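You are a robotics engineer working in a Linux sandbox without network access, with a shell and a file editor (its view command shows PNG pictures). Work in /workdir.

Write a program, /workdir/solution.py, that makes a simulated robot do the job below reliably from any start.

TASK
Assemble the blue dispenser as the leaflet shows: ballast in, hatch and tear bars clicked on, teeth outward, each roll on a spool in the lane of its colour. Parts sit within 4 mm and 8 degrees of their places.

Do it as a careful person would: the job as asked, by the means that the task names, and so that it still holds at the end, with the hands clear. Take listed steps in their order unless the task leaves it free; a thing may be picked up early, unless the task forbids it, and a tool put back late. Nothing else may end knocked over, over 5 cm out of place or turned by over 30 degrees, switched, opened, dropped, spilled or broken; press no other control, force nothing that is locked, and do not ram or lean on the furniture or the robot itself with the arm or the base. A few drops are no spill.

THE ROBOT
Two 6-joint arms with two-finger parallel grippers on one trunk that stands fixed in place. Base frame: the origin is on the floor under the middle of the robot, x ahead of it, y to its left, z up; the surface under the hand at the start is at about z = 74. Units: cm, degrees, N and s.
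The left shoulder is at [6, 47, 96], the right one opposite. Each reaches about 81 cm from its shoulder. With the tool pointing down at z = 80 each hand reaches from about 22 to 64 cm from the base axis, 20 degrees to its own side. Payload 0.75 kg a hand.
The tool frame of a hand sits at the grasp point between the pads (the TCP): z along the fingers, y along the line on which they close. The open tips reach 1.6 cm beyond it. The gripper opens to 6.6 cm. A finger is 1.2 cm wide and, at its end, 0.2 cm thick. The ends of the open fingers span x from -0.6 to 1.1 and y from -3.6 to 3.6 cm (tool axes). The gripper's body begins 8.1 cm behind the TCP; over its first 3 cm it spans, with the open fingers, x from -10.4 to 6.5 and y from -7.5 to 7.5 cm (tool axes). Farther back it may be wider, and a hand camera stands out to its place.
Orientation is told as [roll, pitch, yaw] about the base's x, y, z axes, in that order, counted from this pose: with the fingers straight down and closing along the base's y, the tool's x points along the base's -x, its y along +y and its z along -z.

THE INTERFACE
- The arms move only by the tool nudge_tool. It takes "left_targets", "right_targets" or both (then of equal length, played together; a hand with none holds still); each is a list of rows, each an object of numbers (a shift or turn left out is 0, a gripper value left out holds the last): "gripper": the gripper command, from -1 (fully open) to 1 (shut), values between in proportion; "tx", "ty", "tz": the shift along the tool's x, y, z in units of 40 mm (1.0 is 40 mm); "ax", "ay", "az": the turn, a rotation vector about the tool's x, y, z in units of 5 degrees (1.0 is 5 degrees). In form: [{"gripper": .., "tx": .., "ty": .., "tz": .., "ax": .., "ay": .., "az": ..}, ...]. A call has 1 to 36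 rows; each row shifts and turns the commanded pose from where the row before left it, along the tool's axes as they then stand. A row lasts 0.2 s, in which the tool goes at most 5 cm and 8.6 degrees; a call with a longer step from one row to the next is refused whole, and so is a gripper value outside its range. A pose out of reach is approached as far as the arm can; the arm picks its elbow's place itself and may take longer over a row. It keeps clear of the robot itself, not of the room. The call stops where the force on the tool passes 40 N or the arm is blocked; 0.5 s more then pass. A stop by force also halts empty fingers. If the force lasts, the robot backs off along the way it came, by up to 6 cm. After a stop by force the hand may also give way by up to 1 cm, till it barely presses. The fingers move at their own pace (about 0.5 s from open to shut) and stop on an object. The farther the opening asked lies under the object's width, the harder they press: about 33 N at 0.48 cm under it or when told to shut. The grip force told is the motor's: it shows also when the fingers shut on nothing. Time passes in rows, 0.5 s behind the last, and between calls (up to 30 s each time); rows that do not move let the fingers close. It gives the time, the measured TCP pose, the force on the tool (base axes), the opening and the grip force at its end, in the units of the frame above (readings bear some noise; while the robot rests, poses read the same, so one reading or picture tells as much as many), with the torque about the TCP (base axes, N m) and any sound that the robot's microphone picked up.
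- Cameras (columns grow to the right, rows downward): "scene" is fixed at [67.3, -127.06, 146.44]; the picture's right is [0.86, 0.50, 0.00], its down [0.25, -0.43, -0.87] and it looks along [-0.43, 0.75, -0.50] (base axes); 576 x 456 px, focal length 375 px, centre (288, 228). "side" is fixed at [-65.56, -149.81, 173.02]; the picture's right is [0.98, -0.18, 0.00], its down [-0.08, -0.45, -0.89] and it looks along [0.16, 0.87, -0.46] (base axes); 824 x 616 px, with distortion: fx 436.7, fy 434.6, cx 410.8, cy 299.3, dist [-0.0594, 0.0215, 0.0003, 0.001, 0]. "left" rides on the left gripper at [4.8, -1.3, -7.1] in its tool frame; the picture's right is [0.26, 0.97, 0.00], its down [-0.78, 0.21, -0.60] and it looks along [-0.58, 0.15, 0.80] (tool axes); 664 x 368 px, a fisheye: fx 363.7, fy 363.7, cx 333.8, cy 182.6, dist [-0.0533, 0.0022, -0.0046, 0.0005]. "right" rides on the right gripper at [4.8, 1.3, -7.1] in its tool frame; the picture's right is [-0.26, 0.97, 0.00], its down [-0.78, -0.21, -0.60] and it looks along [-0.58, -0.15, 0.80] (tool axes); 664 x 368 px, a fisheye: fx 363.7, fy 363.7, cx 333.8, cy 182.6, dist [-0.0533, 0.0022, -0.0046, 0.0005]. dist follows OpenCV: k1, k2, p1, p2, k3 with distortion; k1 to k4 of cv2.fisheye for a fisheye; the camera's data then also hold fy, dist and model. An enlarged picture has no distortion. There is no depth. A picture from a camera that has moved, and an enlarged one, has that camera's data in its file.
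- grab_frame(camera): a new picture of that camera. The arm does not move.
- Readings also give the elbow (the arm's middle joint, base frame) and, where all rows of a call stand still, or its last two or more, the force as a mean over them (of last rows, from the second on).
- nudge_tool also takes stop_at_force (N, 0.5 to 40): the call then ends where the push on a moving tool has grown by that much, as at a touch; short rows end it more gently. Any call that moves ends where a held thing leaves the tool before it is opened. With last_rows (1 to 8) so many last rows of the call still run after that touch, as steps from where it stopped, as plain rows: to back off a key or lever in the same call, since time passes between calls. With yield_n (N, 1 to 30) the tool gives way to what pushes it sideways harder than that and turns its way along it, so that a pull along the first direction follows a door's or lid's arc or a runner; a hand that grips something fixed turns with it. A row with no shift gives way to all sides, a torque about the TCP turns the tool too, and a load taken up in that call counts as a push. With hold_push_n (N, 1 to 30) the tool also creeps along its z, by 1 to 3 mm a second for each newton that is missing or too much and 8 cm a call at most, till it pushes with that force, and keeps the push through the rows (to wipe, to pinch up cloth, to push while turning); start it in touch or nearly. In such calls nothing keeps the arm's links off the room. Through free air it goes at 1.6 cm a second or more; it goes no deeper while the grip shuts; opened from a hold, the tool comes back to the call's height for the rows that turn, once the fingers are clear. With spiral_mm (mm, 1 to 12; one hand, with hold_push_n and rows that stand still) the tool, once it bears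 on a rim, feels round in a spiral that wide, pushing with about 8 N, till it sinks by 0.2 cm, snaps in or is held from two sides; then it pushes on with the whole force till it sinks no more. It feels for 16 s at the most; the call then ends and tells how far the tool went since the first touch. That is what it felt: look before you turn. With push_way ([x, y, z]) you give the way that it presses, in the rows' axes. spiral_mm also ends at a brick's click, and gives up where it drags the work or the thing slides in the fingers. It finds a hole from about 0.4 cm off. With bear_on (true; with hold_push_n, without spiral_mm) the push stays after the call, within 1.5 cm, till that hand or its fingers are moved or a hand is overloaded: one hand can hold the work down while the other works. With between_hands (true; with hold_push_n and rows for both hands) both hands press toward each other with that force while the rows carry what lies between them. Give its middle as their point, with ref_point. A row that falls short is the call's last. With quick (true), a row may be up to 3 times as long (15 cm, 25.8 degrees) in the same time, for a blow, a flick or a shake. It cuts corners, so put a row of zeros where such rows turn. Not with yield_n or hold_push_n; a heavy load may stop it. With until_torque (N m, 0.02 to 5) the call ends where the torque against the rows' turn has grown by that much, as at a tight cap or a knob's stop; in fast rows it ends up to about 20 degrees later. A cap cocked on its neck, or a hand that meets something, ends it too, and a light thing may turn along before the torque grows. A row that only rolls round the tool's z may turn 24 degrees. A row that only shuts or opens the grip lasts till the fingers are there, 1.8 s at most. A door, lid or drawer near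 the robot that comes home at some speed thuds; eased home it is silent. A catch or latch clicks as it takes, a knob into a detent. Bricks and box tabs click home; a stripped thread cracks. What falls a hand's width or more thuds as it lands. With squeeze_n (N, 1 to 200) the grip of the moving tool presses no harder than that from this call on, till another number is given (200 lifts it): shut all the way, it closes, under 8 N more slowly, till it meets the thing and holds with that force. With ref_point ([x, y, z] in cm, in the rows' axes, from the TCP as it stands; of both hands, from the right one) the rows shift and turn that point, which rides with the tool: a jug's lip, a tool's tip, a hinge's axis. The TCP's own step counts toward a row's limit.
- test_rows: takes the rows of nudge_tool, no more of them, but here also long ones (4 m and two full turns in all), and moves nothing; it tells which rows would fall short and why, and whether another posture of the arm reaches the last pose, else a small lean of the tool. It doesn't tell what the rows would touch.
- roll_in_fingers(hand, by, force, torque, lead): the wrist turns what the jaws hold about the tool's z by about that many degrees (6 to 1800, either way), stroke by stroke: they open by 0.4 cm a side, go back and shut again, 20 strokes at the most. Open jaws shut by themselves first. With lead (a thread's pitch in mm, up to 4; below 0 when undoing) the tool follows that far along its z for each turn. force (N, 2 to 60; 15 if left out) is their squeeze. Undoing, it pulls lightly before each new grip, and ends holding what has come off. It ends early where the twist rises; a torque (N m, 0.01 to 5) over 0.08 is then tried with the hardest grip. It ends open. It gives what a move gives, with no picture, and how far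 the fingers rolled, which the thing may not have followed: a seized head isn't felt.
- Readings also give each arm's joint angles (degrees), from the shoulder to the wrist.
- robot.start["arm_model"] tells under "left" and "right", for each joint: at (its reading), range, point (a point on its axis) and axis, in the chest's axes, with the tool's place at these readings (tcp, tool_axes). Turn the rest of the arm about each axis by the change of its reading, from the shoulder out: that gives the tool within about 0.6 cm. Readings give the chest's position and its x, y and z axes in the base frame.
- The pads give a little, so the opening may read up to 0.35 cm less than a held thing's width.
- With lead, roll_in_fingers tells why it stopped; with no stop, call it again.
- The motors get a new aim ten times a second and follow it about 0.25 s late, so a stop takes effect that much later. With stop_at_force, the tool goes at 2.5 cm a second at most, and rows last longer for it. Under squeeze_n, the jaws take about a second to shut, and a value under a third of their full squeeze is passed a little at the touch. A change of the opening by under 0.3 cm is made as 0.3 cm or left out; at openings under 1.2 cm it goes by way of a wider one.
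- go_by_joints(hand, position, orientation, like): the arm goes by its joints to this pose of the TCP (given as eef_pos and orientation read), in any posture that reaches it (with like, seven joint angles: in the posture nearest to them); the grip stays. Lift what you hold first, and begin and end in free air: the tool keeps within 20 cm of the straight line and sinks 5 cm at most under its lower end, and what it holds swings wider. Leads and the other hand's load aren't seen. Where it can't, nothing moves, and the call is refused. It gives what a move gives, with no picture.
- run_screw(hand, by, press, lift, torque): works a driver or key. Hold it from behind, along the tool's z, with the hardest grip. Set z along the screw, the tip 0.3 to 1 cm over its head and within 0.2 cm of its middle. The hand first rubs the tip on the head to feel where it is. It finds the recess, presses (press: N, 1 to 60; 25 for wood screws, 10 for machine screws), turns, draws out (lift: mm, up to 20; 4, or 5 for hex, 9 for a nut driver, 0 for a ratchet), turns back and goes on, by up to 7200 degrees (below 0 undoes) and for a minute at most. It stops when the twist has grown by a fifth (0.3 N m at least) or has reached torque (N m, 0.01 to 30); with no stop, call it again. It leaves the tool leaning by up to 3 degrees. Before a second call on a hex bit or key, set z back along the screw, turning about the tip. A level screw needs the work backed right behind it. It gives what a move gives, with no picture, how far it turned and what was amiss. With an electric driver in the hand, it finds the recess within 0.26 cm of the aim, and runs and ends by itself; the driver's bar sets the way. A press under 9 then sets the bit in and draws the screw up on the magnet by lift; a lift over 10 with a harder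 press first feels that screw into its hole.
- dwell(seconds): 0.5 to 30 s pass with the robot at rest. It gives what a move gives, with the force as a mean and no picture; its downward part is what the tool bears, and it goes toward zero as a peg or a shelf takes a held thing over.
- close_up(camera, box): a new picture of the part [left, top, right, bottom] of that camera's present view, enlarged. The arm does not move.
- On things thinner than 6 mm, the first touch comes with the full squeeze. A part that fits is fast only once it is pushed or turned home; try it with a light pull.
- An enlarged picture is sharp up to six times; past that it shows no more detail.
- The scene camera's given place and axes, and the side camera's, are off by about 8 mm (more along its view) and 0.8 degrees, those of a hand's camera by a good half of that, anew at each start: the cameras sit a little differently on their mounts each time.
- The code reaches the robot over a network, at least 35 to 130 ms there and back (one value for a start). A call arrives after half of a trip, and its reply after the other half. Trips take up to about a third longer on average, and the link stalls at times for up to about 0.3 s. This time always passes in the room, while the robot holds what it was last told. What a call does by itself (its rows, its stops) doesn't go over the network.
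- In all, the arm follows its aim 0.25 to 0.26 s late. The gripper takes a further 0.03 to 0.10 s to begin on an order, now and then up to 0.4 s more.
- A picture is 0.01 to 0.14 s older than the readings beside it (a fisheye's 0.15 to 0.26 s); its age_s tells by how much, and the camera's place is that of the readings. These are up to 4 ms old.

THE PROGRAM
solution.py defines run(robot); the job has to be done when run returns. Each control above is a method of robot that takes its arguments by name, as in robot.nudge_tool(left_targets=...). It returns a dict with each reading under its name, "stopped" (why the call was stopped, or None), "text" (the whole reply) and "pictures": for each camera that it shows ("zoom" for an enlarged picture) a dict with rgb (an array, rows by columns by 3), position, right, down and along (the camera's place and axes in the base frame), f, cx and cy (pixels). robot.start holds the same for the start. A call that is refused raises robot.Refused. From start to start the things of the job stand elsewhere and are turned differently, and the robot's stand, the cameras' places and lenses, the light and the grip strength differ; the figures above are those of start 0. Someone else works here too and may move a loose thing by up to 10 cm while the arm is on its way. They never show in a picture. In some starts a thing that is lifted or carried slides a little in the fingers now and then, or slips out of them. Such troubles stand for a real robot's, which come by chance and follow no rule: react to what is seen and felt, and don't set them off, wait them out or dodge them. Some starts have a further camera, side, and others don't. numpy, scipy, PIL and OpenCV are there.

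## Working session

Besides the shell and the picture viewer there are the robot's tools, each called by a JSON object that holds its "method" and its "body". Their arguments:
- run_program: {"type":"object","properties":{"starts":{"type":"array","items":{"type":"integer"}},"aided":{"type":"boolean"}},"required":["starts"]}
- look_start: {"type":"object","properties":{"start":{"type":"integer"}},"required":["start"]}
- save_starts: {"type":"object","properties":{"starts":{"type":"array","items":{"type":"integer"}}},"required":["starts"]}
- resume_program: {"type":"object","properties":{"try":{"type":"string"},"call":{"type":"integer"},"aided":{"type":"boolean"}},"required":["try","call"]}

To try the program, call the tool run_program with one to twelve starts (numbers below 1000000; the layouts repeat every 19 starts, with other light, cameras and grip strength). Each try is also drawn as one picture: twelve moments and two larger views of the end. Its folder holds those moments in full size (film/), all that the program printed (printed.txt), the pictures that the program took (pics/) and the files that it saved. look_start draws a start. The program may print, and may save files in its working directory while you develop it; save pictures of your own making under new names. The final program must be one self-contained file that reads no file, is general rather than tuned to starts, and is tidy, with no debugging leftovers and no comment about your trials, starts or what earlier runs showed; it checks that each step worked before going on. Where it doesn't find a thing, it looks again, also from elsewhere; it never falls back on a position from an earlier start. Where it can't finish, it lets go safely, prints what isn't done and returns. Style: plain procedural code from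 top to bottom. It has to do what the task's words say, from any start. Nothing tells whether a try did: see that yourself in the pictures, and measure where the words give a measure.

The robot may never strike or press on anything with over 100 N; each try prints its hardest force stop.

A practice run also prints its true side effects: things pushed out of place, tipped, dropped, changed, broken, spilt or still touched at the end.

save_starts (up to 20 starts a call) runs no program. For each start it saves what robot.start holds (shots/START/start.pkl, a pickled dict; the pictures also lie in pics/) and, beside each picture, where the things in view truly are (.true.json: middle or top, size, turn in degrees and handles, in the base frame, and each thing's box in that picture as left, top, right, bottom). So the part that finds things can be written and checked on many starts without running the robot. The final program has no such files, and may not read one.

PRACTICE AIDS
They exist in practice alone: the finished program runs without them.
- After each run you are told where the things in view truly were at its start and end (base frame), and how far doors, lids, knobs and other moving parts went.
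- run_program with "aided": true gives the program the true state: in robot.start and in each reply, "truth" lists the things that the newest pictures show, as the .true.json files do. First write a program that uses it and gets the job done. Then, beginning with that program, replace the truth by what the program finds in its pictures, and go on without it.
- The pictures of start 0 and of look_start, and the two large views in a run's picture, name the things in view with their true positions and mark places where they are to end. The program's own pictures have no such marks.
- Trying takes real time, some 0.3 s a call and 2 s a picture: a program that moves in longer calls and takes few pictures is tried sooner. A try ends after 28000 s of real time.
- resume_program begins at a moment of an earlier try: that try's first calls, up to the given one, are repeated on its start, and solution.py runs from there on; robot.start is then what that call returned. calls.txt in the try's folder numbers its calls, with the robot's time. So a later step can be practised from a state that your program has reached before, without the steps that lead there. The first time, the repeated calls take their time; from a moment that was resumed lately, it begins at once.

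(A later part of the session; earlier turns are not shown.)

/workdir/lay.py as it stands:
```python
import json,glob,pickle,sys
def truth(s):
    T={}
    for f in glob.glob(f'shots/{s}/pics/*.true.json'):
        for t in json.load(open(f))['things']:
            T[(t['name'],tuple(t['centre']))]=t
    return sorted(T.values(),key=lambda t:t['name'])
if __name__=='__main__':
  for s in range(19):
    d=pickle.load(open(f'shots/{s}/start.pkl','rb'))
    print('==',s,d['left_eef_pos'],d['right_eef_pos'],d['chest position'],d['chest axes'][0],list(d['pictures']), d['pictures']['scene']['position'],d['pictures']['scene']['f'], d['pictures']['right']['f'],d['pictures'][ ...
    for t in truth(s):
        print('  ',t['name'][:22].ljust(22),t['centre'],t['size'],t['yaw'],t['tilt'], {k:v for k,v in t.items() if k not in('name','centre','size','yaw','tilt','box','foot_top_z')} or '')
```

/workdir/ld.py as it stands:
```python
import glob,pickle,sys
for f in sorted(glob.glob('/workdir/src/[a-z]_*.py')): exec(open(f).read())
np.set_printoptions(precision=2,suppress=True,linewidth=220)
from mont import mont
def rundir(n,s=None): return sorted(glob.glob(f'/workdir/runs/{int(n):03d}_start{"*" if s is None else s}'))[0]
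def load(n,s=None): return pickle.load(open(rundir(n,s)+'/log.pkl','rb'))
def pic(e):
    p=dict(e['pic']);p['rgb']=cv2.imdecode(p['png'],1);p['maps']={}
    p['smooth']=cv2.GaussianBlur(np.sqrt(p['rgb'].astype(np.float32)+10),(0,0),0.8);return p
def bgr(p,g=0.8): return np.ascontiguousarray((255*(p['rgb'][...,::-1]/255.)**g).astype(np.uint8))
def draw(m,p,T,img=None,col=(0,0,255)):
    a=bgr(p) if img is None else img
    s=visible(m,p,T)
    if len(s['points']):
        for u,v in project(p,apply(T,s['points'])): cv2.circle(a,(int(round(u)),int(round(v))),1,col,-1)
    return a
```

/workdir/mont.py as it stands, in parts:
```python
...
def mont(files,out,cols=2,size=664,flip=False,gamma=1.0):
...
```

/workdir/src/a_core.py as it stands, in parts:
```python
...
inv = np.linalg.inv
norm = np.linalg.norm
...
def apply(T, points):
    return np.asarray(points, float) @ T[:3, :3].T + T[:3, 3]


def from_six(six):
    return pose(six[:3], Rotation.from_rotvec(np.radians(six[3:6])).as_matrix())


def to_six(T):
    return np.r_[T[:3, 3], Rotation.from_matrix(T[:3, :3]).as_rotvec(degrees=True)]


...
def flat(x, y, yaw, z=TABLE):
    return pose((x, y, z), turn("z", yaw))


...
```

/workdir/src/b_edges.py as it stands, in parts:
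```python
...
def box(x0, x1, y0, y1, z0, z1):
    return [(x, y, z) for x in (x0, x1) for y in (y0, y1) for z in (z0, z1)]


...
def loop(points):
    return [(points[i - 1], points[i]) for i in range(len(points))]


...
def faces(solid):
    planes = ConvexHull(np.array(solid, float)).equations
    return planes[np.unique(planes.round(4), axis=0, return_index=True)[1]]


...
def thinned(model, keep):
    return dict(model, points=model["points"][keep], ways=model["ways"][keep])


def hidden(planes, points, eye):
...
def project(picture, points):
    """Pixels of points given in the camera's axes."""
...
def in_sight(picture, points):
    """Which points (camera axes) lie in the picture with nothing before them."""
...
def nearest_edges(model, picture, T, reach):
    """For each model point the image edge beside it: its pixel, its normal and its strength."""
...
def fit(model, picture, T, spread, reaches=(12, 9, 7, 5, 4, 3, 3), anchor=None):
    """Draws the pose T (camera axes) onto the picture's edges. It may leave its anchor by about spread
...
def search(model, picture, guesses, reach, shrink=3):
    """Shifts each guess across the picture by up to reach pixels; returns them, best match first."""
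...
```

```bash
cd /workdir && ls runs && ls runs/009* | head -30 && cat mont.py && python3 lay.py | head -120 && python3 - <<'E'
exec(open('ld.py').read())
for n in (9,10):
    L=load(n)
    for i,e in enumerate(L):
        if e['kind']=='pic' and e['tag']!='cal': print(n,i,e['n'],e['pic']['hand'],e['tag'][0] if e['tag'] else None)
E
```

```text
002_start1
003_start0
004_start0
005_start0
006_start18
007_start9
008_start11
008_start16
008_start8
008_start9
009_start9
010_start9
011_start9
012_start9
013_start9
calls.txt
cp_0031.pkl
film
film.png
log.pkl
pics
printed.txt
solution.py
import sys,cv2,numpy as np,os
def mont(files,out,cols=2,size=664,flip=False,gamma=1.0):
    ims=[]
    for f in files:
        a=cv2.imread(f) if isinstance(f,str) else f
        if flip: a=a[::-1,::-1]
        s=size/max(a.shape[:2]); a=cv2.resize(a,None,fx=s,fy=s,interpolation=cv2.INTER_AREA if s<1 else cv2.INTER_CUBIC)
        if gamma!=1: a=(255*(a/255.)**gamma).astype(np.uint8)
        a=a.copy()
        if isinstance(f,str): cv2.putText(a,os.path.basename(f)[:-4],(4,16),0,0.5,(0,255,255),1)
        ims.append(a)
    H=max(a.shape[0] for a in ims)
    ims=[np.pad(a,((0,H-a.shape[0]),(0,size-a.shape[1]),(0,0))) for a in ims]
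    while len(ims)%cols: ims.append(ims[0]*0)
    cv2.imwrite(out,np.vstack([np.hstack(ims[i:i+cols]) for i in range(0,len(ims),cols)]))
if __name__=='__main__':
    import argparse,glob
    p=argparse.ArgumentParser();p.add_argument('dir');p.add_argument('ids',nargs='*');p.add_argument('-o',default='v/a.png');p.add_argument('-c',type=int,default=2);p.add_argument('-s',type=int,default=664);p.add_argument('-f',action='store_true');p.add_argument('-g',type=float,default=1.)
    a=p.parse_args()
    d=a.dir if os.path.isdir(a.dir) and not a.dir.isdigit() else glob.glob(f'runs/{int(a.dir):03d}_*')[0]
    fs=[]
    for i in a.ids:
        fs+=sorted(glob.glob(f'{d}/pics/{int(i):03d}_*.png')) if i.isdigit() else sorted(glob.glob(f'{d}/{i}'))
    mont(fs,a.o,a.c,a.s,a.f,a.g)
== 0 [36.46, 29.03, 109.54] [35.27, -3.4, 100.75] [0.01, -0.01, 96.01] [1.0, -0.0005, 0.0] ['scene', 'right', 'left', 'side'] [  67.3  -127.06  146.44] 374.8 363.7 (368, 664, 3)
   axle spool             [38.3, 17.6, 76.7] [7.5, 7.5, 4.4] 97.0 0 
   axle spool             [50.8, 33.2, 76.2] [7.5, 7.5, 4.4] -39.0 0 
   axle spool             [58.1, 19.9, 76.7] [7.5, 7.5, 4.4] 97.0 0 
   black ballast hatch    [65.8, -18.3, 74.9] [10.8, 3.8, 1.8] 50.0 0 
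   blue dispenser body    [48.7, 1.8, 78.6] [17.8, 21.5, 9.3] -71.0 0 
   cream stay tape roll   [70.6, -33.5, 75.5] [10.8, 10.8, 3.0] 12.0 0 
   iron ballast weight    [56.1, -29.0, 75.0] [9.8, 2.8, 2.1] 65.0 0 
   purple stay tape roll  [65.6, 34.3, 75.5] [10.8, 10.8, 3.0] -18.0 0 
   red stay tape roll     [30.3, 27.9, 75.5] [10.8, 10.8, 3.0] 93.0 0 
   spool board            [48.2, 18.8, 74.6] [7.2, 28.0, 1.2] -83.0 0 
   steel tear bar         [37.4, -25.6, 74.5] [3.4, 2.0, 1.1] 122.0 0 
   steel tear bar         [41.0, -14.9, 74.5] [3.4, 2.0, 1.1] 68.0 0 
   steel tear bar         [55.4, -17.6, 74.5] [3.4, 2.0, 1.1] 159.0 0 
== 1 [38.91, 15.25, 97.51] [33.76, -10.43, 97.54] [0.01, 0.0, 96.0] [1.0, -0.0004, 0.0] ['scene', 'right', 'left', 'side'] [  23.21 -131.48  139.7 ] 357.4 363.7 (368, 664, 3)
   axle spool             [32.7, 3.2, 76.2] [7.5, 7.5, 4.4] -172.0 0 
   axle spool             [55.6, 23.0, 76.2] [7.5, 7.5, 4.4] 55.0 0 
   axle spool             [59.0, 11.5, 76.7] [7.5, 7.5, 4.4] 80.0 0 
   black ballast hatch    [31.0, -38.7, 74.9] [10.8, 3.8, 1.8] -51.0 0 
   blue dispenser body    [52.6, -4.6, 78.6] [17.8, 21.5, 9.3] -119.0 0 
   cream stay tape roll   [49.4, -38.4, 75.5] [10.8, 10.8, 3.0] -5.0 0 
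   iron ballast weight    [53.0, -23.8, 75.0] [9.8, 2.8, 2.1] 34.0 0 
   purple stay tape roll  [71.2, 22.4, 75.5] [10.8, 10.8, 3.0] 4.0 0 
   red stay tape roll     [37.2, 28.4, 75.5] [10.8, 10.8, 3.0] 44.0 0 
   spool board            [49.1, 13.2, 74.6] [7.2, 28.0, 1.2] -100.0 0 
   steel tear bar         [27.2, -10.5, 74.5] [3.4, 2.0, 1.1] 9.0 0 
   steel tear bar         [60.3, -34.3, 74.5] [3.4, 2.0, 1.1] -85.0 0 
   steel tear bar         [41.0, -20.8, 74.5] [3.4, 2.0, 1.1] -143.0 0 
== 2 [36.72, 20.07, 104.29] [26.83, -11.15, 106.54] [0.01, 0.01, 96.0] [1.0, 0.0, 0.0] ['scene', 'right', 'left', 'side'] [ 68.93 -90.18 190.15] 380.3 363.7 (368, 664, 3)
   axle spool             [45.2, 15.3, 76.7] [7.5, 7.5, 4.4] 89.0 0 
   axle spool             [55.2, 15.0, 76.7] [7.5, 7.5, 4.4] 89.0 0 
   axle spool             [65.2, 14.8, 76.7] [7.5, 7.5, 4.4] 89.0 0 
   black ballast hatch    [41.0, -22.1, 74.9] [10.8, 3.8, 1.8] 101.0 0 
   blue dispenser body    [50.1, -2.2, 78.6] [17.8, 21.5, 9.3] -97.0 0 
   cream stay tape roll   [73.4, -35.3, 75.5] [10.8, 10.8, 3.0] -127.0 0 
   iron ballast weight    [59.1, -20.6, 75.0] [9.8, 2.8, 2.1] -99.0 0 
   purple stay tape roll  [56.6, 27.5, 75.5] [10.8, 10.8, 3.0] 81.0 0 
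   red stay tape roll     [40.2, 29.2, 75.5] [10.8, 10.8, 3.0] 120.0 0 
   spool board            [55.2, 15.0, 74.6] [7.2, 28.0, 1.2] -91.0 0 
   steel tear bar         [50.2, -18.9, 74.5] [3.4, 2.0, 1.1] 128.0 0 
   steel tear bar         [52.0, -31.3, 74.5] [3.4, 2.0, 1.1] 127.0 0 
   steel tear bar         [48.1, -43.7, 74.5] [3.4, 2.0, 1.1] 169.0 0 
== 3 [32.21, 14.69, 103.94] [26.13, -12.69, 108.4] [-0.0, -0.01, 96.0] [1.0, 0.0, 0.0] ['scene', 'right', 'left', 'side'] [  68.49 -128.03  149.54] 356.1 363.7 (368, 664, 3)
   axle spool             [36.9, 5.8, 76.7] [7.5, 7.5, 4.4] 101.0 0 
   axle spool             [46.8, 7.7, 76.7] [7.5, 7.5, 4.4] 101.0 0 
   axle spool             [56.6, 9.5, 76.7] [7.5, 7.5, 4.4] 101.0 0 
   black ballast hatch    [61.1, -49.5, 74.9] [10.8, 3.8, 1.8] 165.0 0 
   blue dispenser body    [47.0, -9.1, 78.6] [17.8, 21.5, 9.3] -78.0 0 
   cream stay tape roll   [51.2, -31.1, 75.5] [10.8, 10.8, 3.0] -36.0 0 
   iron ballast weight    [31.6, -11.7, 75.0] [9.8, 2.8, 2.1] 83.0 0 
   purple stay tape roll  [55.9, 21.9, 75.5] [10.8, 10.8, 3.0] 83.0 0 
   red stay tape roll     [31.2, 18.3, 75.5] [10.8, 10.8, 3.0] 97.0 0 
   spool board            [46.8, 7.7, 74.6] [7.2, 28.0, 1.2] -79.0 0 
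   steel tear bar         [40.0, -34.3, 74.5] [3.4, 2.0, 1.1] -16.0 0 
   steel tear bar         [62.9, -24.5, 74.5] [3.4, 2.0, 1.1] 172.0 0 
   steel tear bar         [33.9, -28.5, 74.5] [3.4, 2.0, 1.1] -79.0 0 
== 4 [37.39, 18.78, 99.75] [32.77, -13.47, 100.21] [-0.01, -0.01, 95.98] [1.0, 0.0, 0.0] ['scene', 'right', 'left', 'side'] [  7.59 232.37 160.46] 450.3 363.7 (368, 664, 3)
   axle spool             [43.5, 17.7, 76.7] [7.5, 7.5, 4.4] 80.0 0 
   axle spool             [34.3, 9.2, 76.2] [7.5, 7.5, 4.4] -98.0 0 
   axle spool             [63.3, 14.4, 76.7] [7.5, 7.5, 4.4] 80.0 0 
   black ballast hatch    [65.5, -9.6, 74.9] [10.8, 3.8, 1.8] 79.0 0 
   blue dispenser body    [50.7, -0.3, 78.6] [17.8, 21.5, 9.3] -99.0 0 
   cream stay tape roll   [52.8, -31.3, 75.5] [10.8, 10.8, 3.0] -24.0 0 
   iron ballast weight    [37.2, -29.5, 75.0] [9.8, 2.8, 2.1] 133.0 0 
   purple stay tape roll  [62.9, 26.4, 75.5] [10.8, 10.8, 3.0] 176.0 0 
   red stay tape roll     [40.7, 31.1, 75.5] [10.8, 10.8, 3.0] -6.0 0 
   spool board            [53.4, 16.1, 74.6] [7.2, 28.0, 1.2] -100.0 0 
   steel tear bar         [37.3, -18.9, 74.5] [3.4, 2.0, 1.1] 110.0 0 
   steel tear bar         [30.6, -17.7, 74.5] [3.4, 2.0, 1.1] 82.0 0 
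   steel tear bar         [38.1, -12.2, 74.5] [3.4, 2.0, 1.1] -110.0 0 
== 5 [35.37, 2.11, 99.87] [35.05, -22.74, 105.37] [0.0, 0.0, 95.99] [1.0, -0.0001, 0.0] ['scene', 'right', 'left', 'side'] [  86.86 -126.09  136.03] 390.7 363.7 (368, 664, 3)
   axle spool             [36.9, -4.2, 76.7] [7.5, 7.5, 4.4] 95.0 0 
   axle spool             [46.9, -3.3, 76.7] [7.5, 7.5, 4.4] 95.0 0 
   axle spool             [56.9, -2.5, 76.7] [7.5, 7.5, 4.4] 95.0 0 
   black ballast hatch    [51.7, -55.1, 74.9] [10.8, 3.8, 1.8] -10.0 0 
   blue dispenser body    [52.4, -20.2, 78.6] [17.8, 21.5, 9.3] 104.0 0 
   cream stay tape roll   [70.8, -42.8, 75.5] [10.8, 10.8, 3.0] -68.0 0 
   iron ballast weight    [68.1, -60.6, 75.0] [9.8, 2.8, 2.1] -19.0 0 
   purple stay tape roll  [55.6, 11.2, 75.5] [10.8, 10.8, 3.0] 8.0 0 
   red stay tape roll     [33.4, 7.8, 75.5] [10.8, 10.8, 3.0] 179.0 0 
   spool board            [46.9, -3.3, 74.6] [7.2, 28.0, 1.2] -85.0 0 
   steel tear bar         [60.3, -40.8, 74.5] [3.4, 2.0, 1.1] -45.0 0 
   steel tear bar         [68.6, -31.1, 74.5] [3.4, 2.0, 1.1] -69.0 0 
   steel tear bar         [54.6, -36.4, 74.5] [3.4, 2.0, 1.1] -172.0 0 
== 6 [26.53, 11.88, 106.64] [31.16, -16.86, 108.53] [0.01, -0.02, 96.0] [1.0, -0.0001, 0.0] ['scene', 'right', 'left', 'side'] [107.16 -91.97 146.71] 403.1 363.7 (368, 664, 3)
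   axle spool             [38.1, 5.2, 76.7] [7.5, 7.5, 4.4] 98.0 0 
   axle spool             [48.0, 6.6, 76.7] [7.5, 7.5, 4.4] 98.0 0 
   axle spool             [58.4, 24.5, 76.2] [7.5, 7.5, 4.4] -21.0 0 
   black ballast hatch    [59.2, -29.8, 74.9] [10.8, 3.8, 1.8] 4.0 0 
   blue dispenser body    [56.8, -13.8, 78.6] [17.8, 21.5, 9.3] -66.0 0 
   cream stay tape roll   [73.5, -39.4, 75.5] [10.8, 10.8, 3.0] 164.0 0 
   iron ballast weight    [40.9, -29.7, 75.0] [9.8, 2.8, 2.1] 47.0 0 
   purple stay tape roll  [46.0, 19.0, 75.5] [10.8, 10.8, 3.0] 11.0 0 
   red stay tape roll     [32.4, 17.1, 75.5] [10.8, 10.8, 3.0] -157.0 0 
   spool board            [48.0, 6.6, 74.6] [7.2, 28.0, 1.2] -82.0 0 
   steel tear bar         [52.6, -40.9, 74.5] [3.4, 2.0, 1.1] -131.0 0 
   steel tear bar         [39.8, -12.9, 74.5] [3.4, 2.0, 1.1] 47.0 0 
   steel tear bar         [56.7, -49.4, 74.5] [3.4, 2.0, 1.1] 131.0 0 
== 7 [34.94, 22.96, 103.52] [34.16, -9.42, 101.52] [0.01, -0.01, 96.01] [1.0, 0.0, 0.0] ['scene', 'right', 'left', 'side'] [  63.93 -112.03  155.95] 378.2 363.7 (368, 664, 3)
   axle spool             [34.7, -3.5, 76.2] [7.5, 7.5, 4.4] -179.0 0 
   axle spool             [41.9, 20.3, 76.7] [7.5, 7.5, 4.4] 98.0 0 
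   axle spool             [51.8, 21.6, 76.7] [7.5, 7.5, 4.4] 98.0 0 
   black ballast hatch    [55.9, -18.4, 74.9] [10.8, 3.8, 1.8] -149.0 0 
   blue dispenser body    [53.1, 4.9, 78.6] [17.8, 21.5, 9.3] -88.0 0 
   cream stay tape roll   [62.8, -37.0, 75.5] [10.8, 10.8, 3.0] -34.0 0 
   iron ballast weight    [44.5, -20.4, 75.0] [9.8, 2.8, 2.1] 99.0 0 
   purple stay tape roll  [56.8, 33.8, 75.5] [10.8, 10.8, 3.0] -177.0 0 
   red stay tape roll     [37.7, 34.3, 75.5] [10.8, 10.8, 3.0] -28.0 0 
   spool board            [41.9, 20.3, 74.6] [7.2, 28.0, 1.2] -82.0 0 
   steel tear bar         [53.9, -10.8, 74.5] [3.4, 2.0, 1.1] 103.0 0 
   steel tear bar         [48.0, -8.8, 74.5] [3.4, 2.0, 1.1] -142.0 0 
   steel tear bar         [31.6, -15.2, 74.5] [3.4, 2.0, 1.1] 72.0 0 
== 8 [28.32, 6.36, 105.99] [39.66, -24.89, 102.14] [0.0, 0.01, 96.0] [1.0, 0.0, 0.0] ['scene', 'right', 'left', 'side'] [  34.56 -128.29  138.42] 408.0 363.7 (368, 664, 3)
   axle spool             [35.1, 11.9, 76.7] [7.5, 7.5, 4.4] 73.0 0 
   axle spool             [44.7, 9.0, 76.7] [7.5, 7.5, 4.4] 73.0 0 
   axle spool             [54.2, 6.0, 76.7] [7.5, 7.5, 4.4] 73.0 0 
   black ballast hatch    [32.7, -37.3, 74.9] [10.8, 3.8, 1.8] -98.0 0 
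   blue dispenser body    [38.7, -7.8, 78.6] [17.8, 21.5, 9.3] -100.0 0 
   cream stay tape roll   [50.8, -47.5, 75.5] [10.8, 10.8, 3.0] -94.0 0 
   dispenser leaflet      [70.8, -14.4, 87.3] [42.0, 19.3, 26.5] -101.0 0 
9 0 0 right None
9 1 0 left None
9 41 40 right ballast weight
9 46 45 right ballast weight
9 53 52 right ballast weight
9 59 58 right ballast weight
9 69 68 right hatch
9 78 77 right hatch
9 87 86 right hatch
9 92 91 right hatch
9 102 101 right hatch
9 110 109 right hatch
10 0 0 right None
10 1 0 left None
10 85 84 right tear
10 87 86 right tear
10 90 89 right tear
10 92 91 right tear
10 94 93 right cream
10 96 95 right cream
10 98 97 right cream
10 100 99 right cream
10 102 101 right cream
10 105 104 left red
10 107 106 left red
10 109 108 left red
10 111 110 left axle
10 113 112 left axle
10 115 114 left axle
```

View /workdir/start0/pics/000_scene.png

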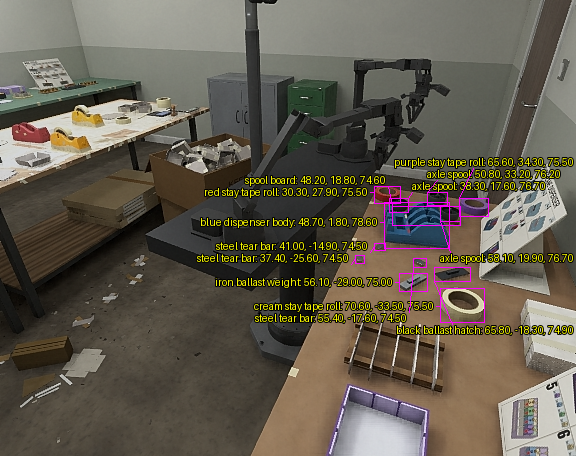

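```bash
cd /workdir && python3 - <<'E'
exec(open('ld.py').read())
L=load(9)
mont([bgr(pic(L[i]),0.7) for i in (41,46,53,59,69,78,87,92,102,110)],'v/a.png',4,480)
L=load(10)
mont([bgr(pic(L[i]),0.7) for i in (85,87,90,92,94,96,98,100,105,111,113,115)],'v/b.png',4,480)
print(pic(L[85])['rgb'].shape)
E
```

```text
(664, 664, 3)
```

View /workdir/v/a.png

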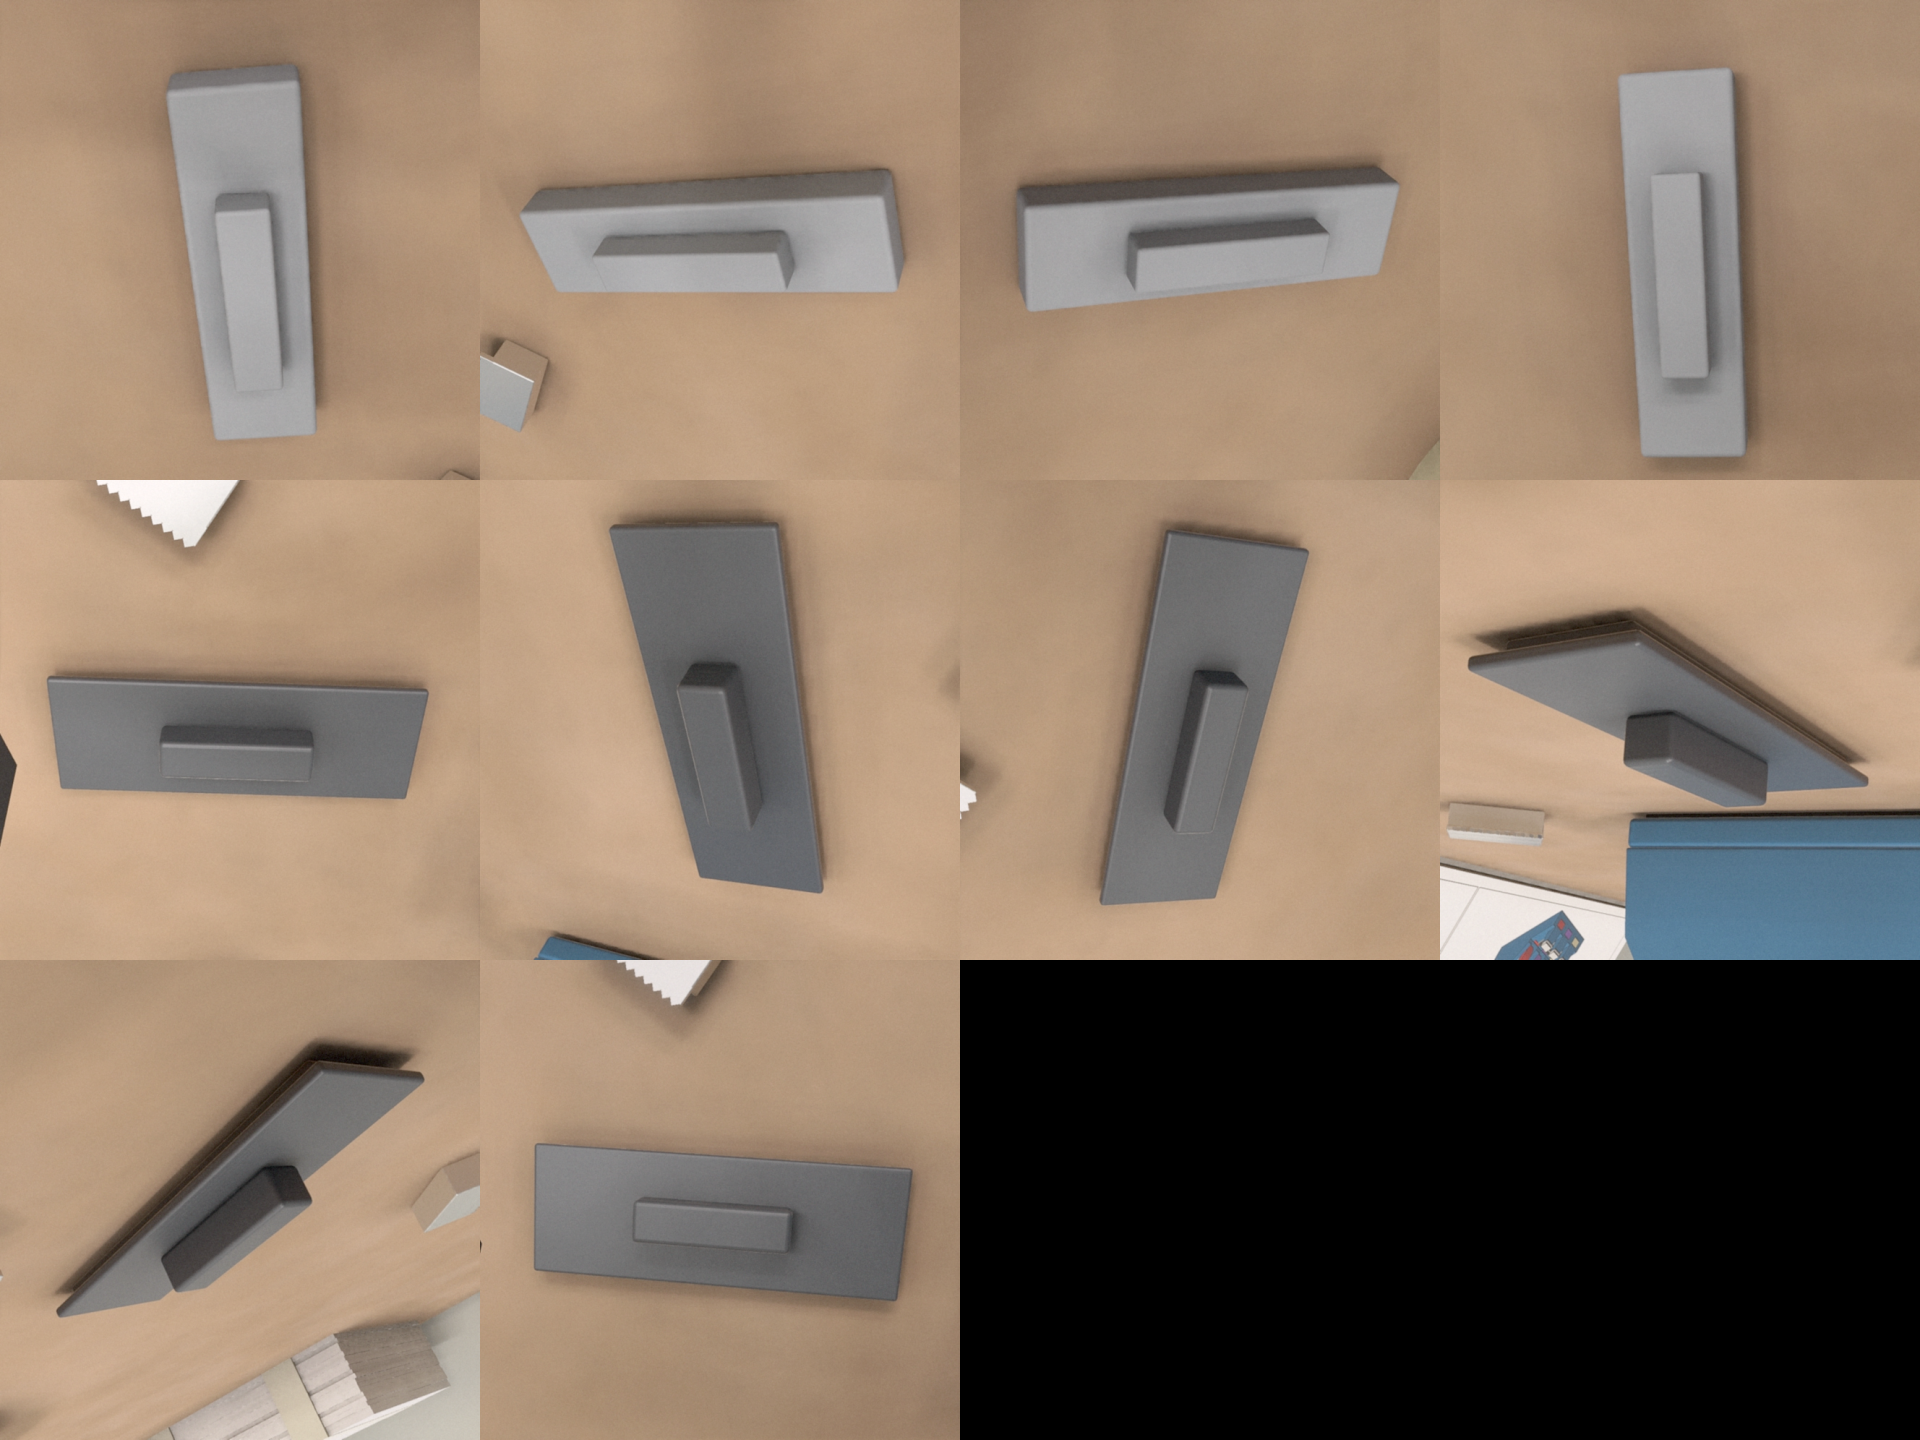

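View /workdir/v/b.png

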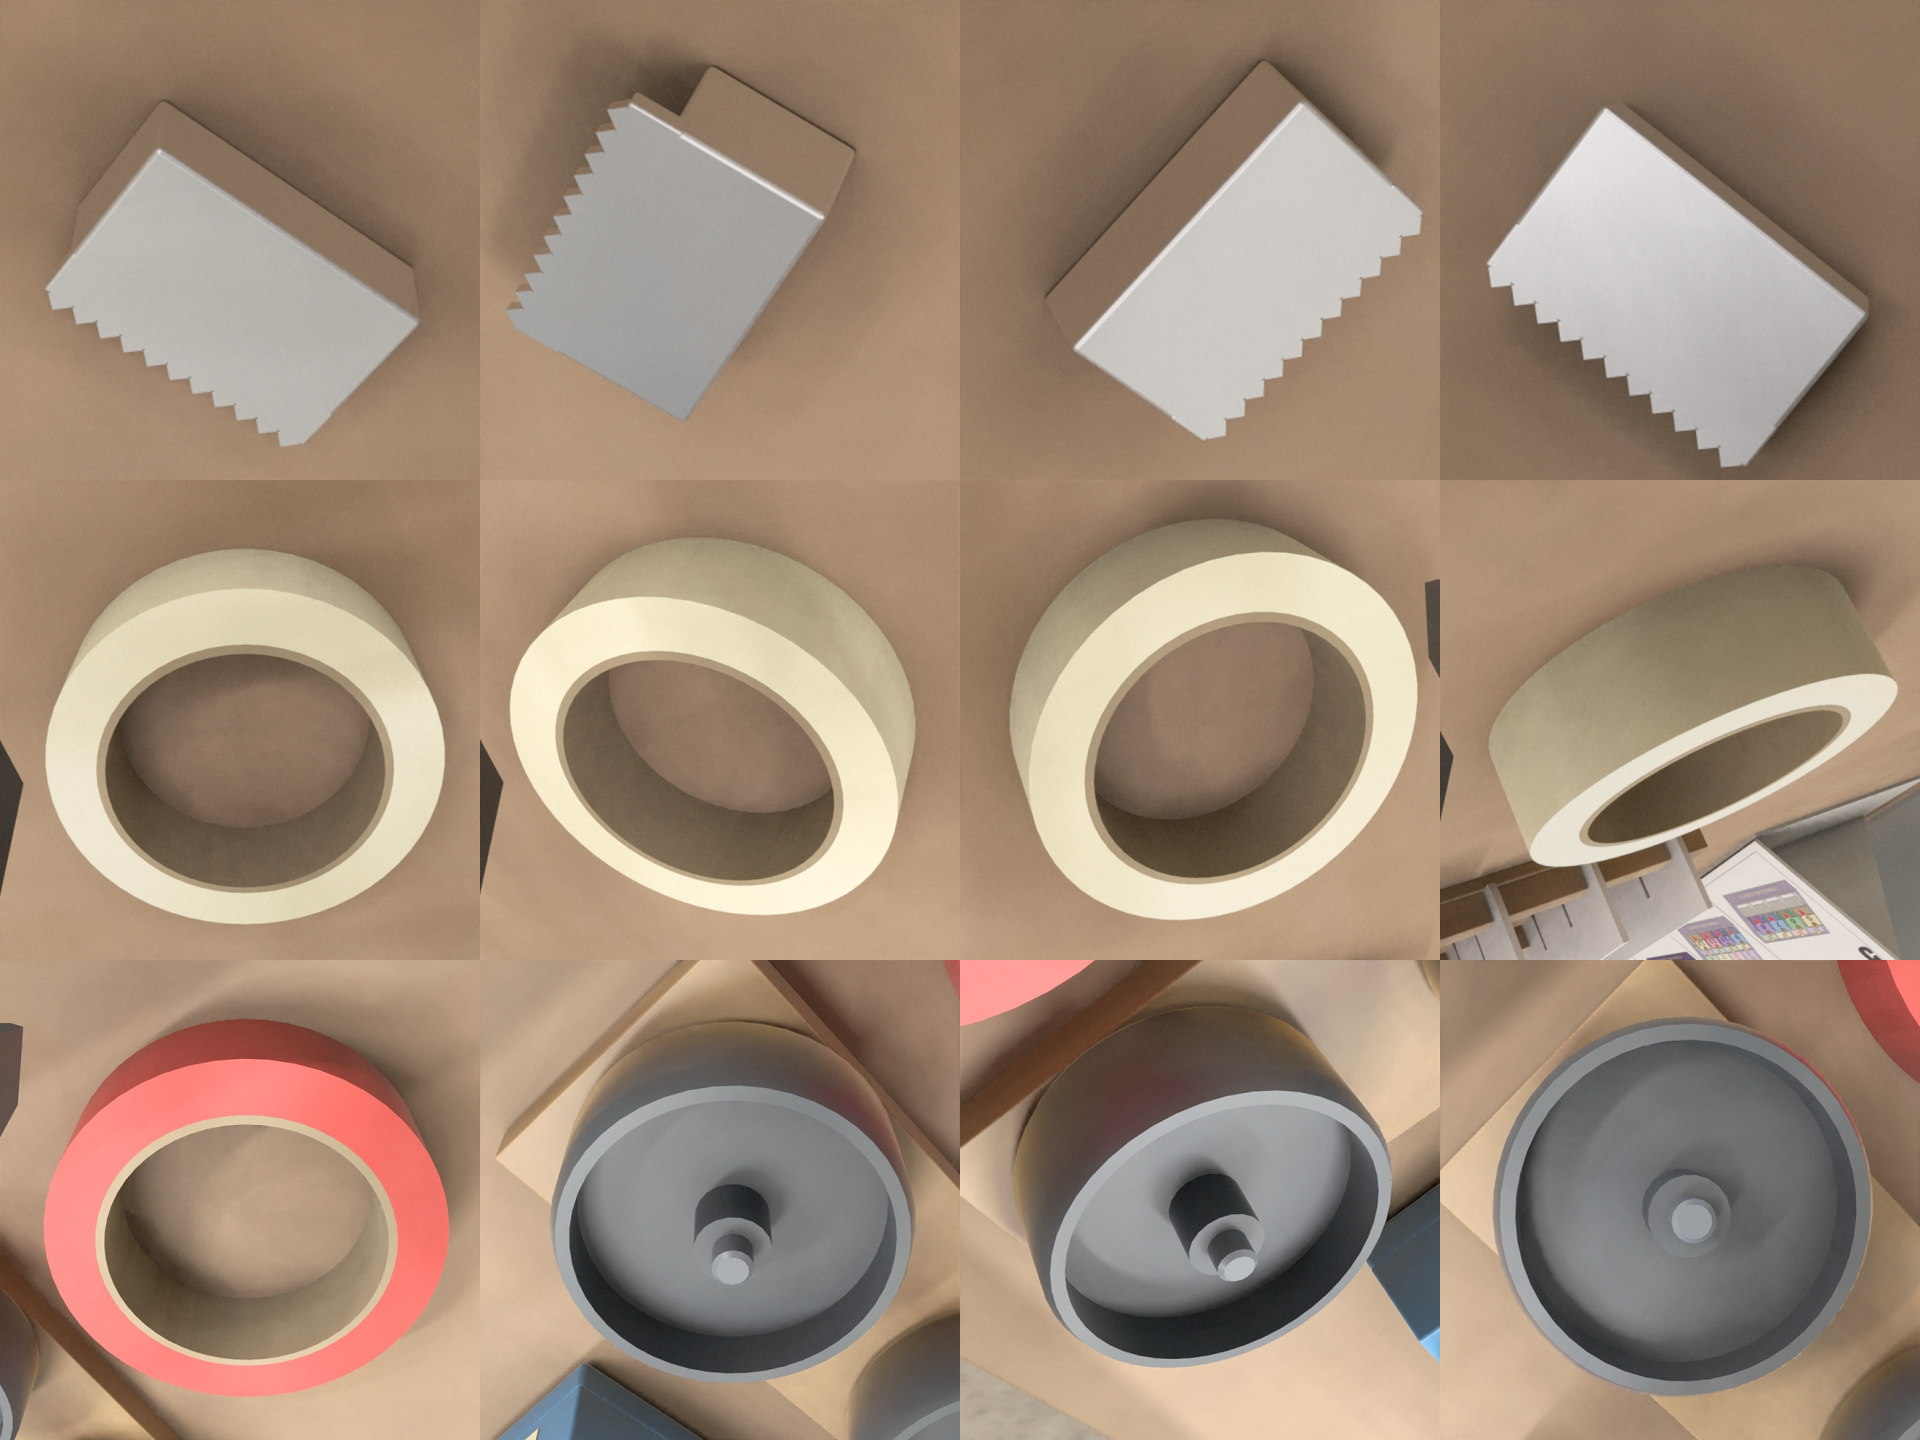

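```bash
cd /workdir && cat > pfit.py <<'E'
exec(open('ld.py').read())
def tpose(t): return flat(t['centre'][0], t['centre'][1], t['yaw'], t['centre'][2] - t['size'][2] / 2)
def bedges(x0,x1,y0,y1,z0,z1,bottom=True):
    top=[(x0,y0,z1),(x1,y0,z1),(x1,y1,z1),(x0,y1,z1)]
    bot=[(x,y,z0) for x,y,_ in top]
    return loop(top)+(loop(bot) if bottom else [])+list(zip(top,bot))
def mk(fn,p,n=10):
    segs,solids=fn(**p)
    P=[];W=[]
    for s in segs:
        a,b=np.array(s[0],float),np.array(s[1],float); m=s[2] if len(s)>2 else n
        for k in range(m): P.append(a+(b-a)*(k+.5)/m); W.append((b-a)/norm(b-a))
    return dict(points=np.array(P),ways=np.array(W),planes=[faces(s) for s in solids] if mk.pl else [])
mk.pl=True
def pfit(fn,p,pics,T0,fixed={},sig=(.05,.05,.05,.12,.12,.12),zsig=.05,reaches=(14,10,8,6,5,4,3,3,3),out='v/a.png',init=None,cols=4,size=480):
    names=list(p); x=np.r_[[p[k] for k in names],np.zeros(4),np.zeros(6*len(pics))]; k=len(names); x0=x.copy()
    def Ts(x): 
        W=T0@flat(x[k],x[k+1],x[k+2],x[k+3]); return [inv(P['camera']@inv(ARMm[i])@from_six(x[k+4+6*i:k+10+6*i])@ARMm[i])@W for i,P in enumerate(pics)]
    ARMm=[P['screens'][0][0] for P in pics]
    m=mk(fn,{**p,**fixed})
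    if init is None:
      for i,P in enumerate(pics):
        T=Ts(x)[i]; S=search(m,P,[T],90)[0]; S=fit(m,P,S,(1,1,1,2,2,2),(20,14,10,7))[1]
        E=ARMm[i]@T@inv(S)@inv(ARMm[i]); x[k+4+6*i:k+10+6*i]=to_six(E)
    for reach in reaches:
        mk.pl=True; m=mk(fn,{**dict(zip(names,x[:k])),**fixed}); obs=[]
        for P,T in zip(pics,Ts(x)):
            seen=in_sight(P,apply(T,m['points'])); seen[seen]=~hidden(m['planes'],m['points'][seen],inv(T)[:3,3])
            f,nn,st=nearest_edges(thinned(m,seen),P,T,reach); obs.append((seen,f,nn,st))
        mk.pl=False
        def res(x):
            pts=mk(fn,{**dict(zip(names,x[:k])),**fixed})['points']
            r=[np.sqrt(st)*((f-project(P,apply(T,pts[seen])))*nn).sum(1)/(0.25*reach) for P,T,(seen,f,nn,st) in zip(pics,Ts(x),obs)]
            r=np.concatenate(r); r=np.sign(r)*np.sqrt(np.log1p(r*r))
            return np.r_[r,(x[:k]-x0[:k])/.3,x[k+3]/zsig,(x[k+4:].reshape(-1,6)/sig).ravel()]
        x=least_squares(res,x,max_nfev=4).x
    mk.pl=True; m=mk(fn,{**dict(zip(names,x[:k])),**fixed})
    print({n:round(v,3) for n,v in zip(names,x[:k].tolist())},'place',x[k:k+4]);print(x[k+4:].reshape(-1,6))
    mont([draw(m,P,T,bgr(P,.7)) for P,T in zip(pics,Ts(x))],out,cols,size)
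    return x
E
cat > pf1.py <<'E'
exec(open('pfit.py').read())
L=load(9)
def ballast(X,Y,h,a,b,H):
    return bedges(-X,X,-Y,Y,0,h)+bedges(-a,a,-b,b,h,H),[box(-X,X,-Y,Y,0,h),box(-a,a,-b,b,h,H)]
ps=[pic(L[i]) for i in (41,46,53,59)]
pfit(ballast,dict(X=4.9,Y=1.4,h=1.1,a=2.4,b=.55,H=2.1),ps,tpose(L[41]['tag'][1]),out='v/a1.png')
def hatch(X,Y,z0,z1,a,b,H,c,d):
    return bedges(-X,X,-Y,Y,z0,z1)+bedges(-a,a,-b,b,z1,H)+bedges(-c,c,-d,d,0,z0),[box(-X,X,-Y,Y,z0,z1),box(-a,a,-b,b,z1,H),box(-c,c,-d,d,0,z0)]
ps=[pic(L[i]) for i in (69,78,87,92,102,110)]
pfit(hatch,dict(X=5.4,Y=1.9,z0=.5,z1=.8,a=2.1,b=.55,H=1.8,c=4.95,d=1.45),ps,tpose(L[69]['tag'][1]),out='v/a2.png',cols=3,size=640)
L=load(10)
def bar(X,y0,y1,H,w,yt,zp):
    return bedges(-X,X,y0,y1,0,H)[1:]+[((-w,y0,H),(-w,yt,H),4),((w,y0,H),(w,yt,H),4),((-w,y0,zp),(-w,yt,zp),4),((w,y0,zp),(w,yt,zp),4)],[box(-X,X,y0,y1,0,H),box(-w,w,yt,y0,zp,H)]
ps=[pic(L[i]) for i in (85,87,90,92)]
print(L[85]['tag'])
T=L[85]['tag'][1]['T']
m=mk(bar,dict(X=1.7,y0=-.35,y1=1,H=1.1,w=1.7,yt=-.85,zp=.9))
mont([draw(m,P,inv(P['camera'])@T,bgr(P,.7)) for P in ps],'v/a3.png',4,480)
E
python3 pf1.py
```

```text
{'X': 4.888, 'Y': 1.383, 'h': 1.049, 'a': 2.475, 'b': 0.584, 'H': 1.959} place [-0.49  0.08  0.64 -0.01]
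[[-0.02  0.01 -0.01  0.07  0.08 -0.02]
 [ 0.   -0.02  0.01 -0.15  0.07  0.05]
 [-0.01 -0.    0.02 -0.06  0.13 -0.07]
 [ 0.05  0.01 -0.01 -0.13  0.    0.02]]
{'X': 5.371, 'Y': 1.863, 'z0': 0.458, 'z1': 0.74, 'a': 2.124, 'b': 0.572, 'H': 1.82, 'c': 4.88, 'd': 1.43} place [-0.04 -0.45  0.5  -0.19]
[[ 0.06  0.02  0.   -0.08  0.1  -0.01]
 [-0.01 -0.09 -0.   -0.06 -0.13  0.05]
 [ 0.    0.   -0.   -0.   -0.01 -0.15]
 [-0.09  0.01 -0.05  0.08 -0.3   0.17]
 [-0.08 -0.01  0.01  0.01 -0.3  -0.02]
 [ 0.03 -0.    0.01  0.07  0.08  0.04]]
('tear', {'kind': 'bar', 'T': array([[  0.33,  -0.95,   0.  ,  41.8 ],
       [  0.95,   0.33,   0.  , -23.7 ],
       [  0.  ,   0.  ,   1.  ,  73.95],
       [  0.  ,   0.  ,   0.  ,   1.  ]]), 'name': 'steel tear bar'})
```

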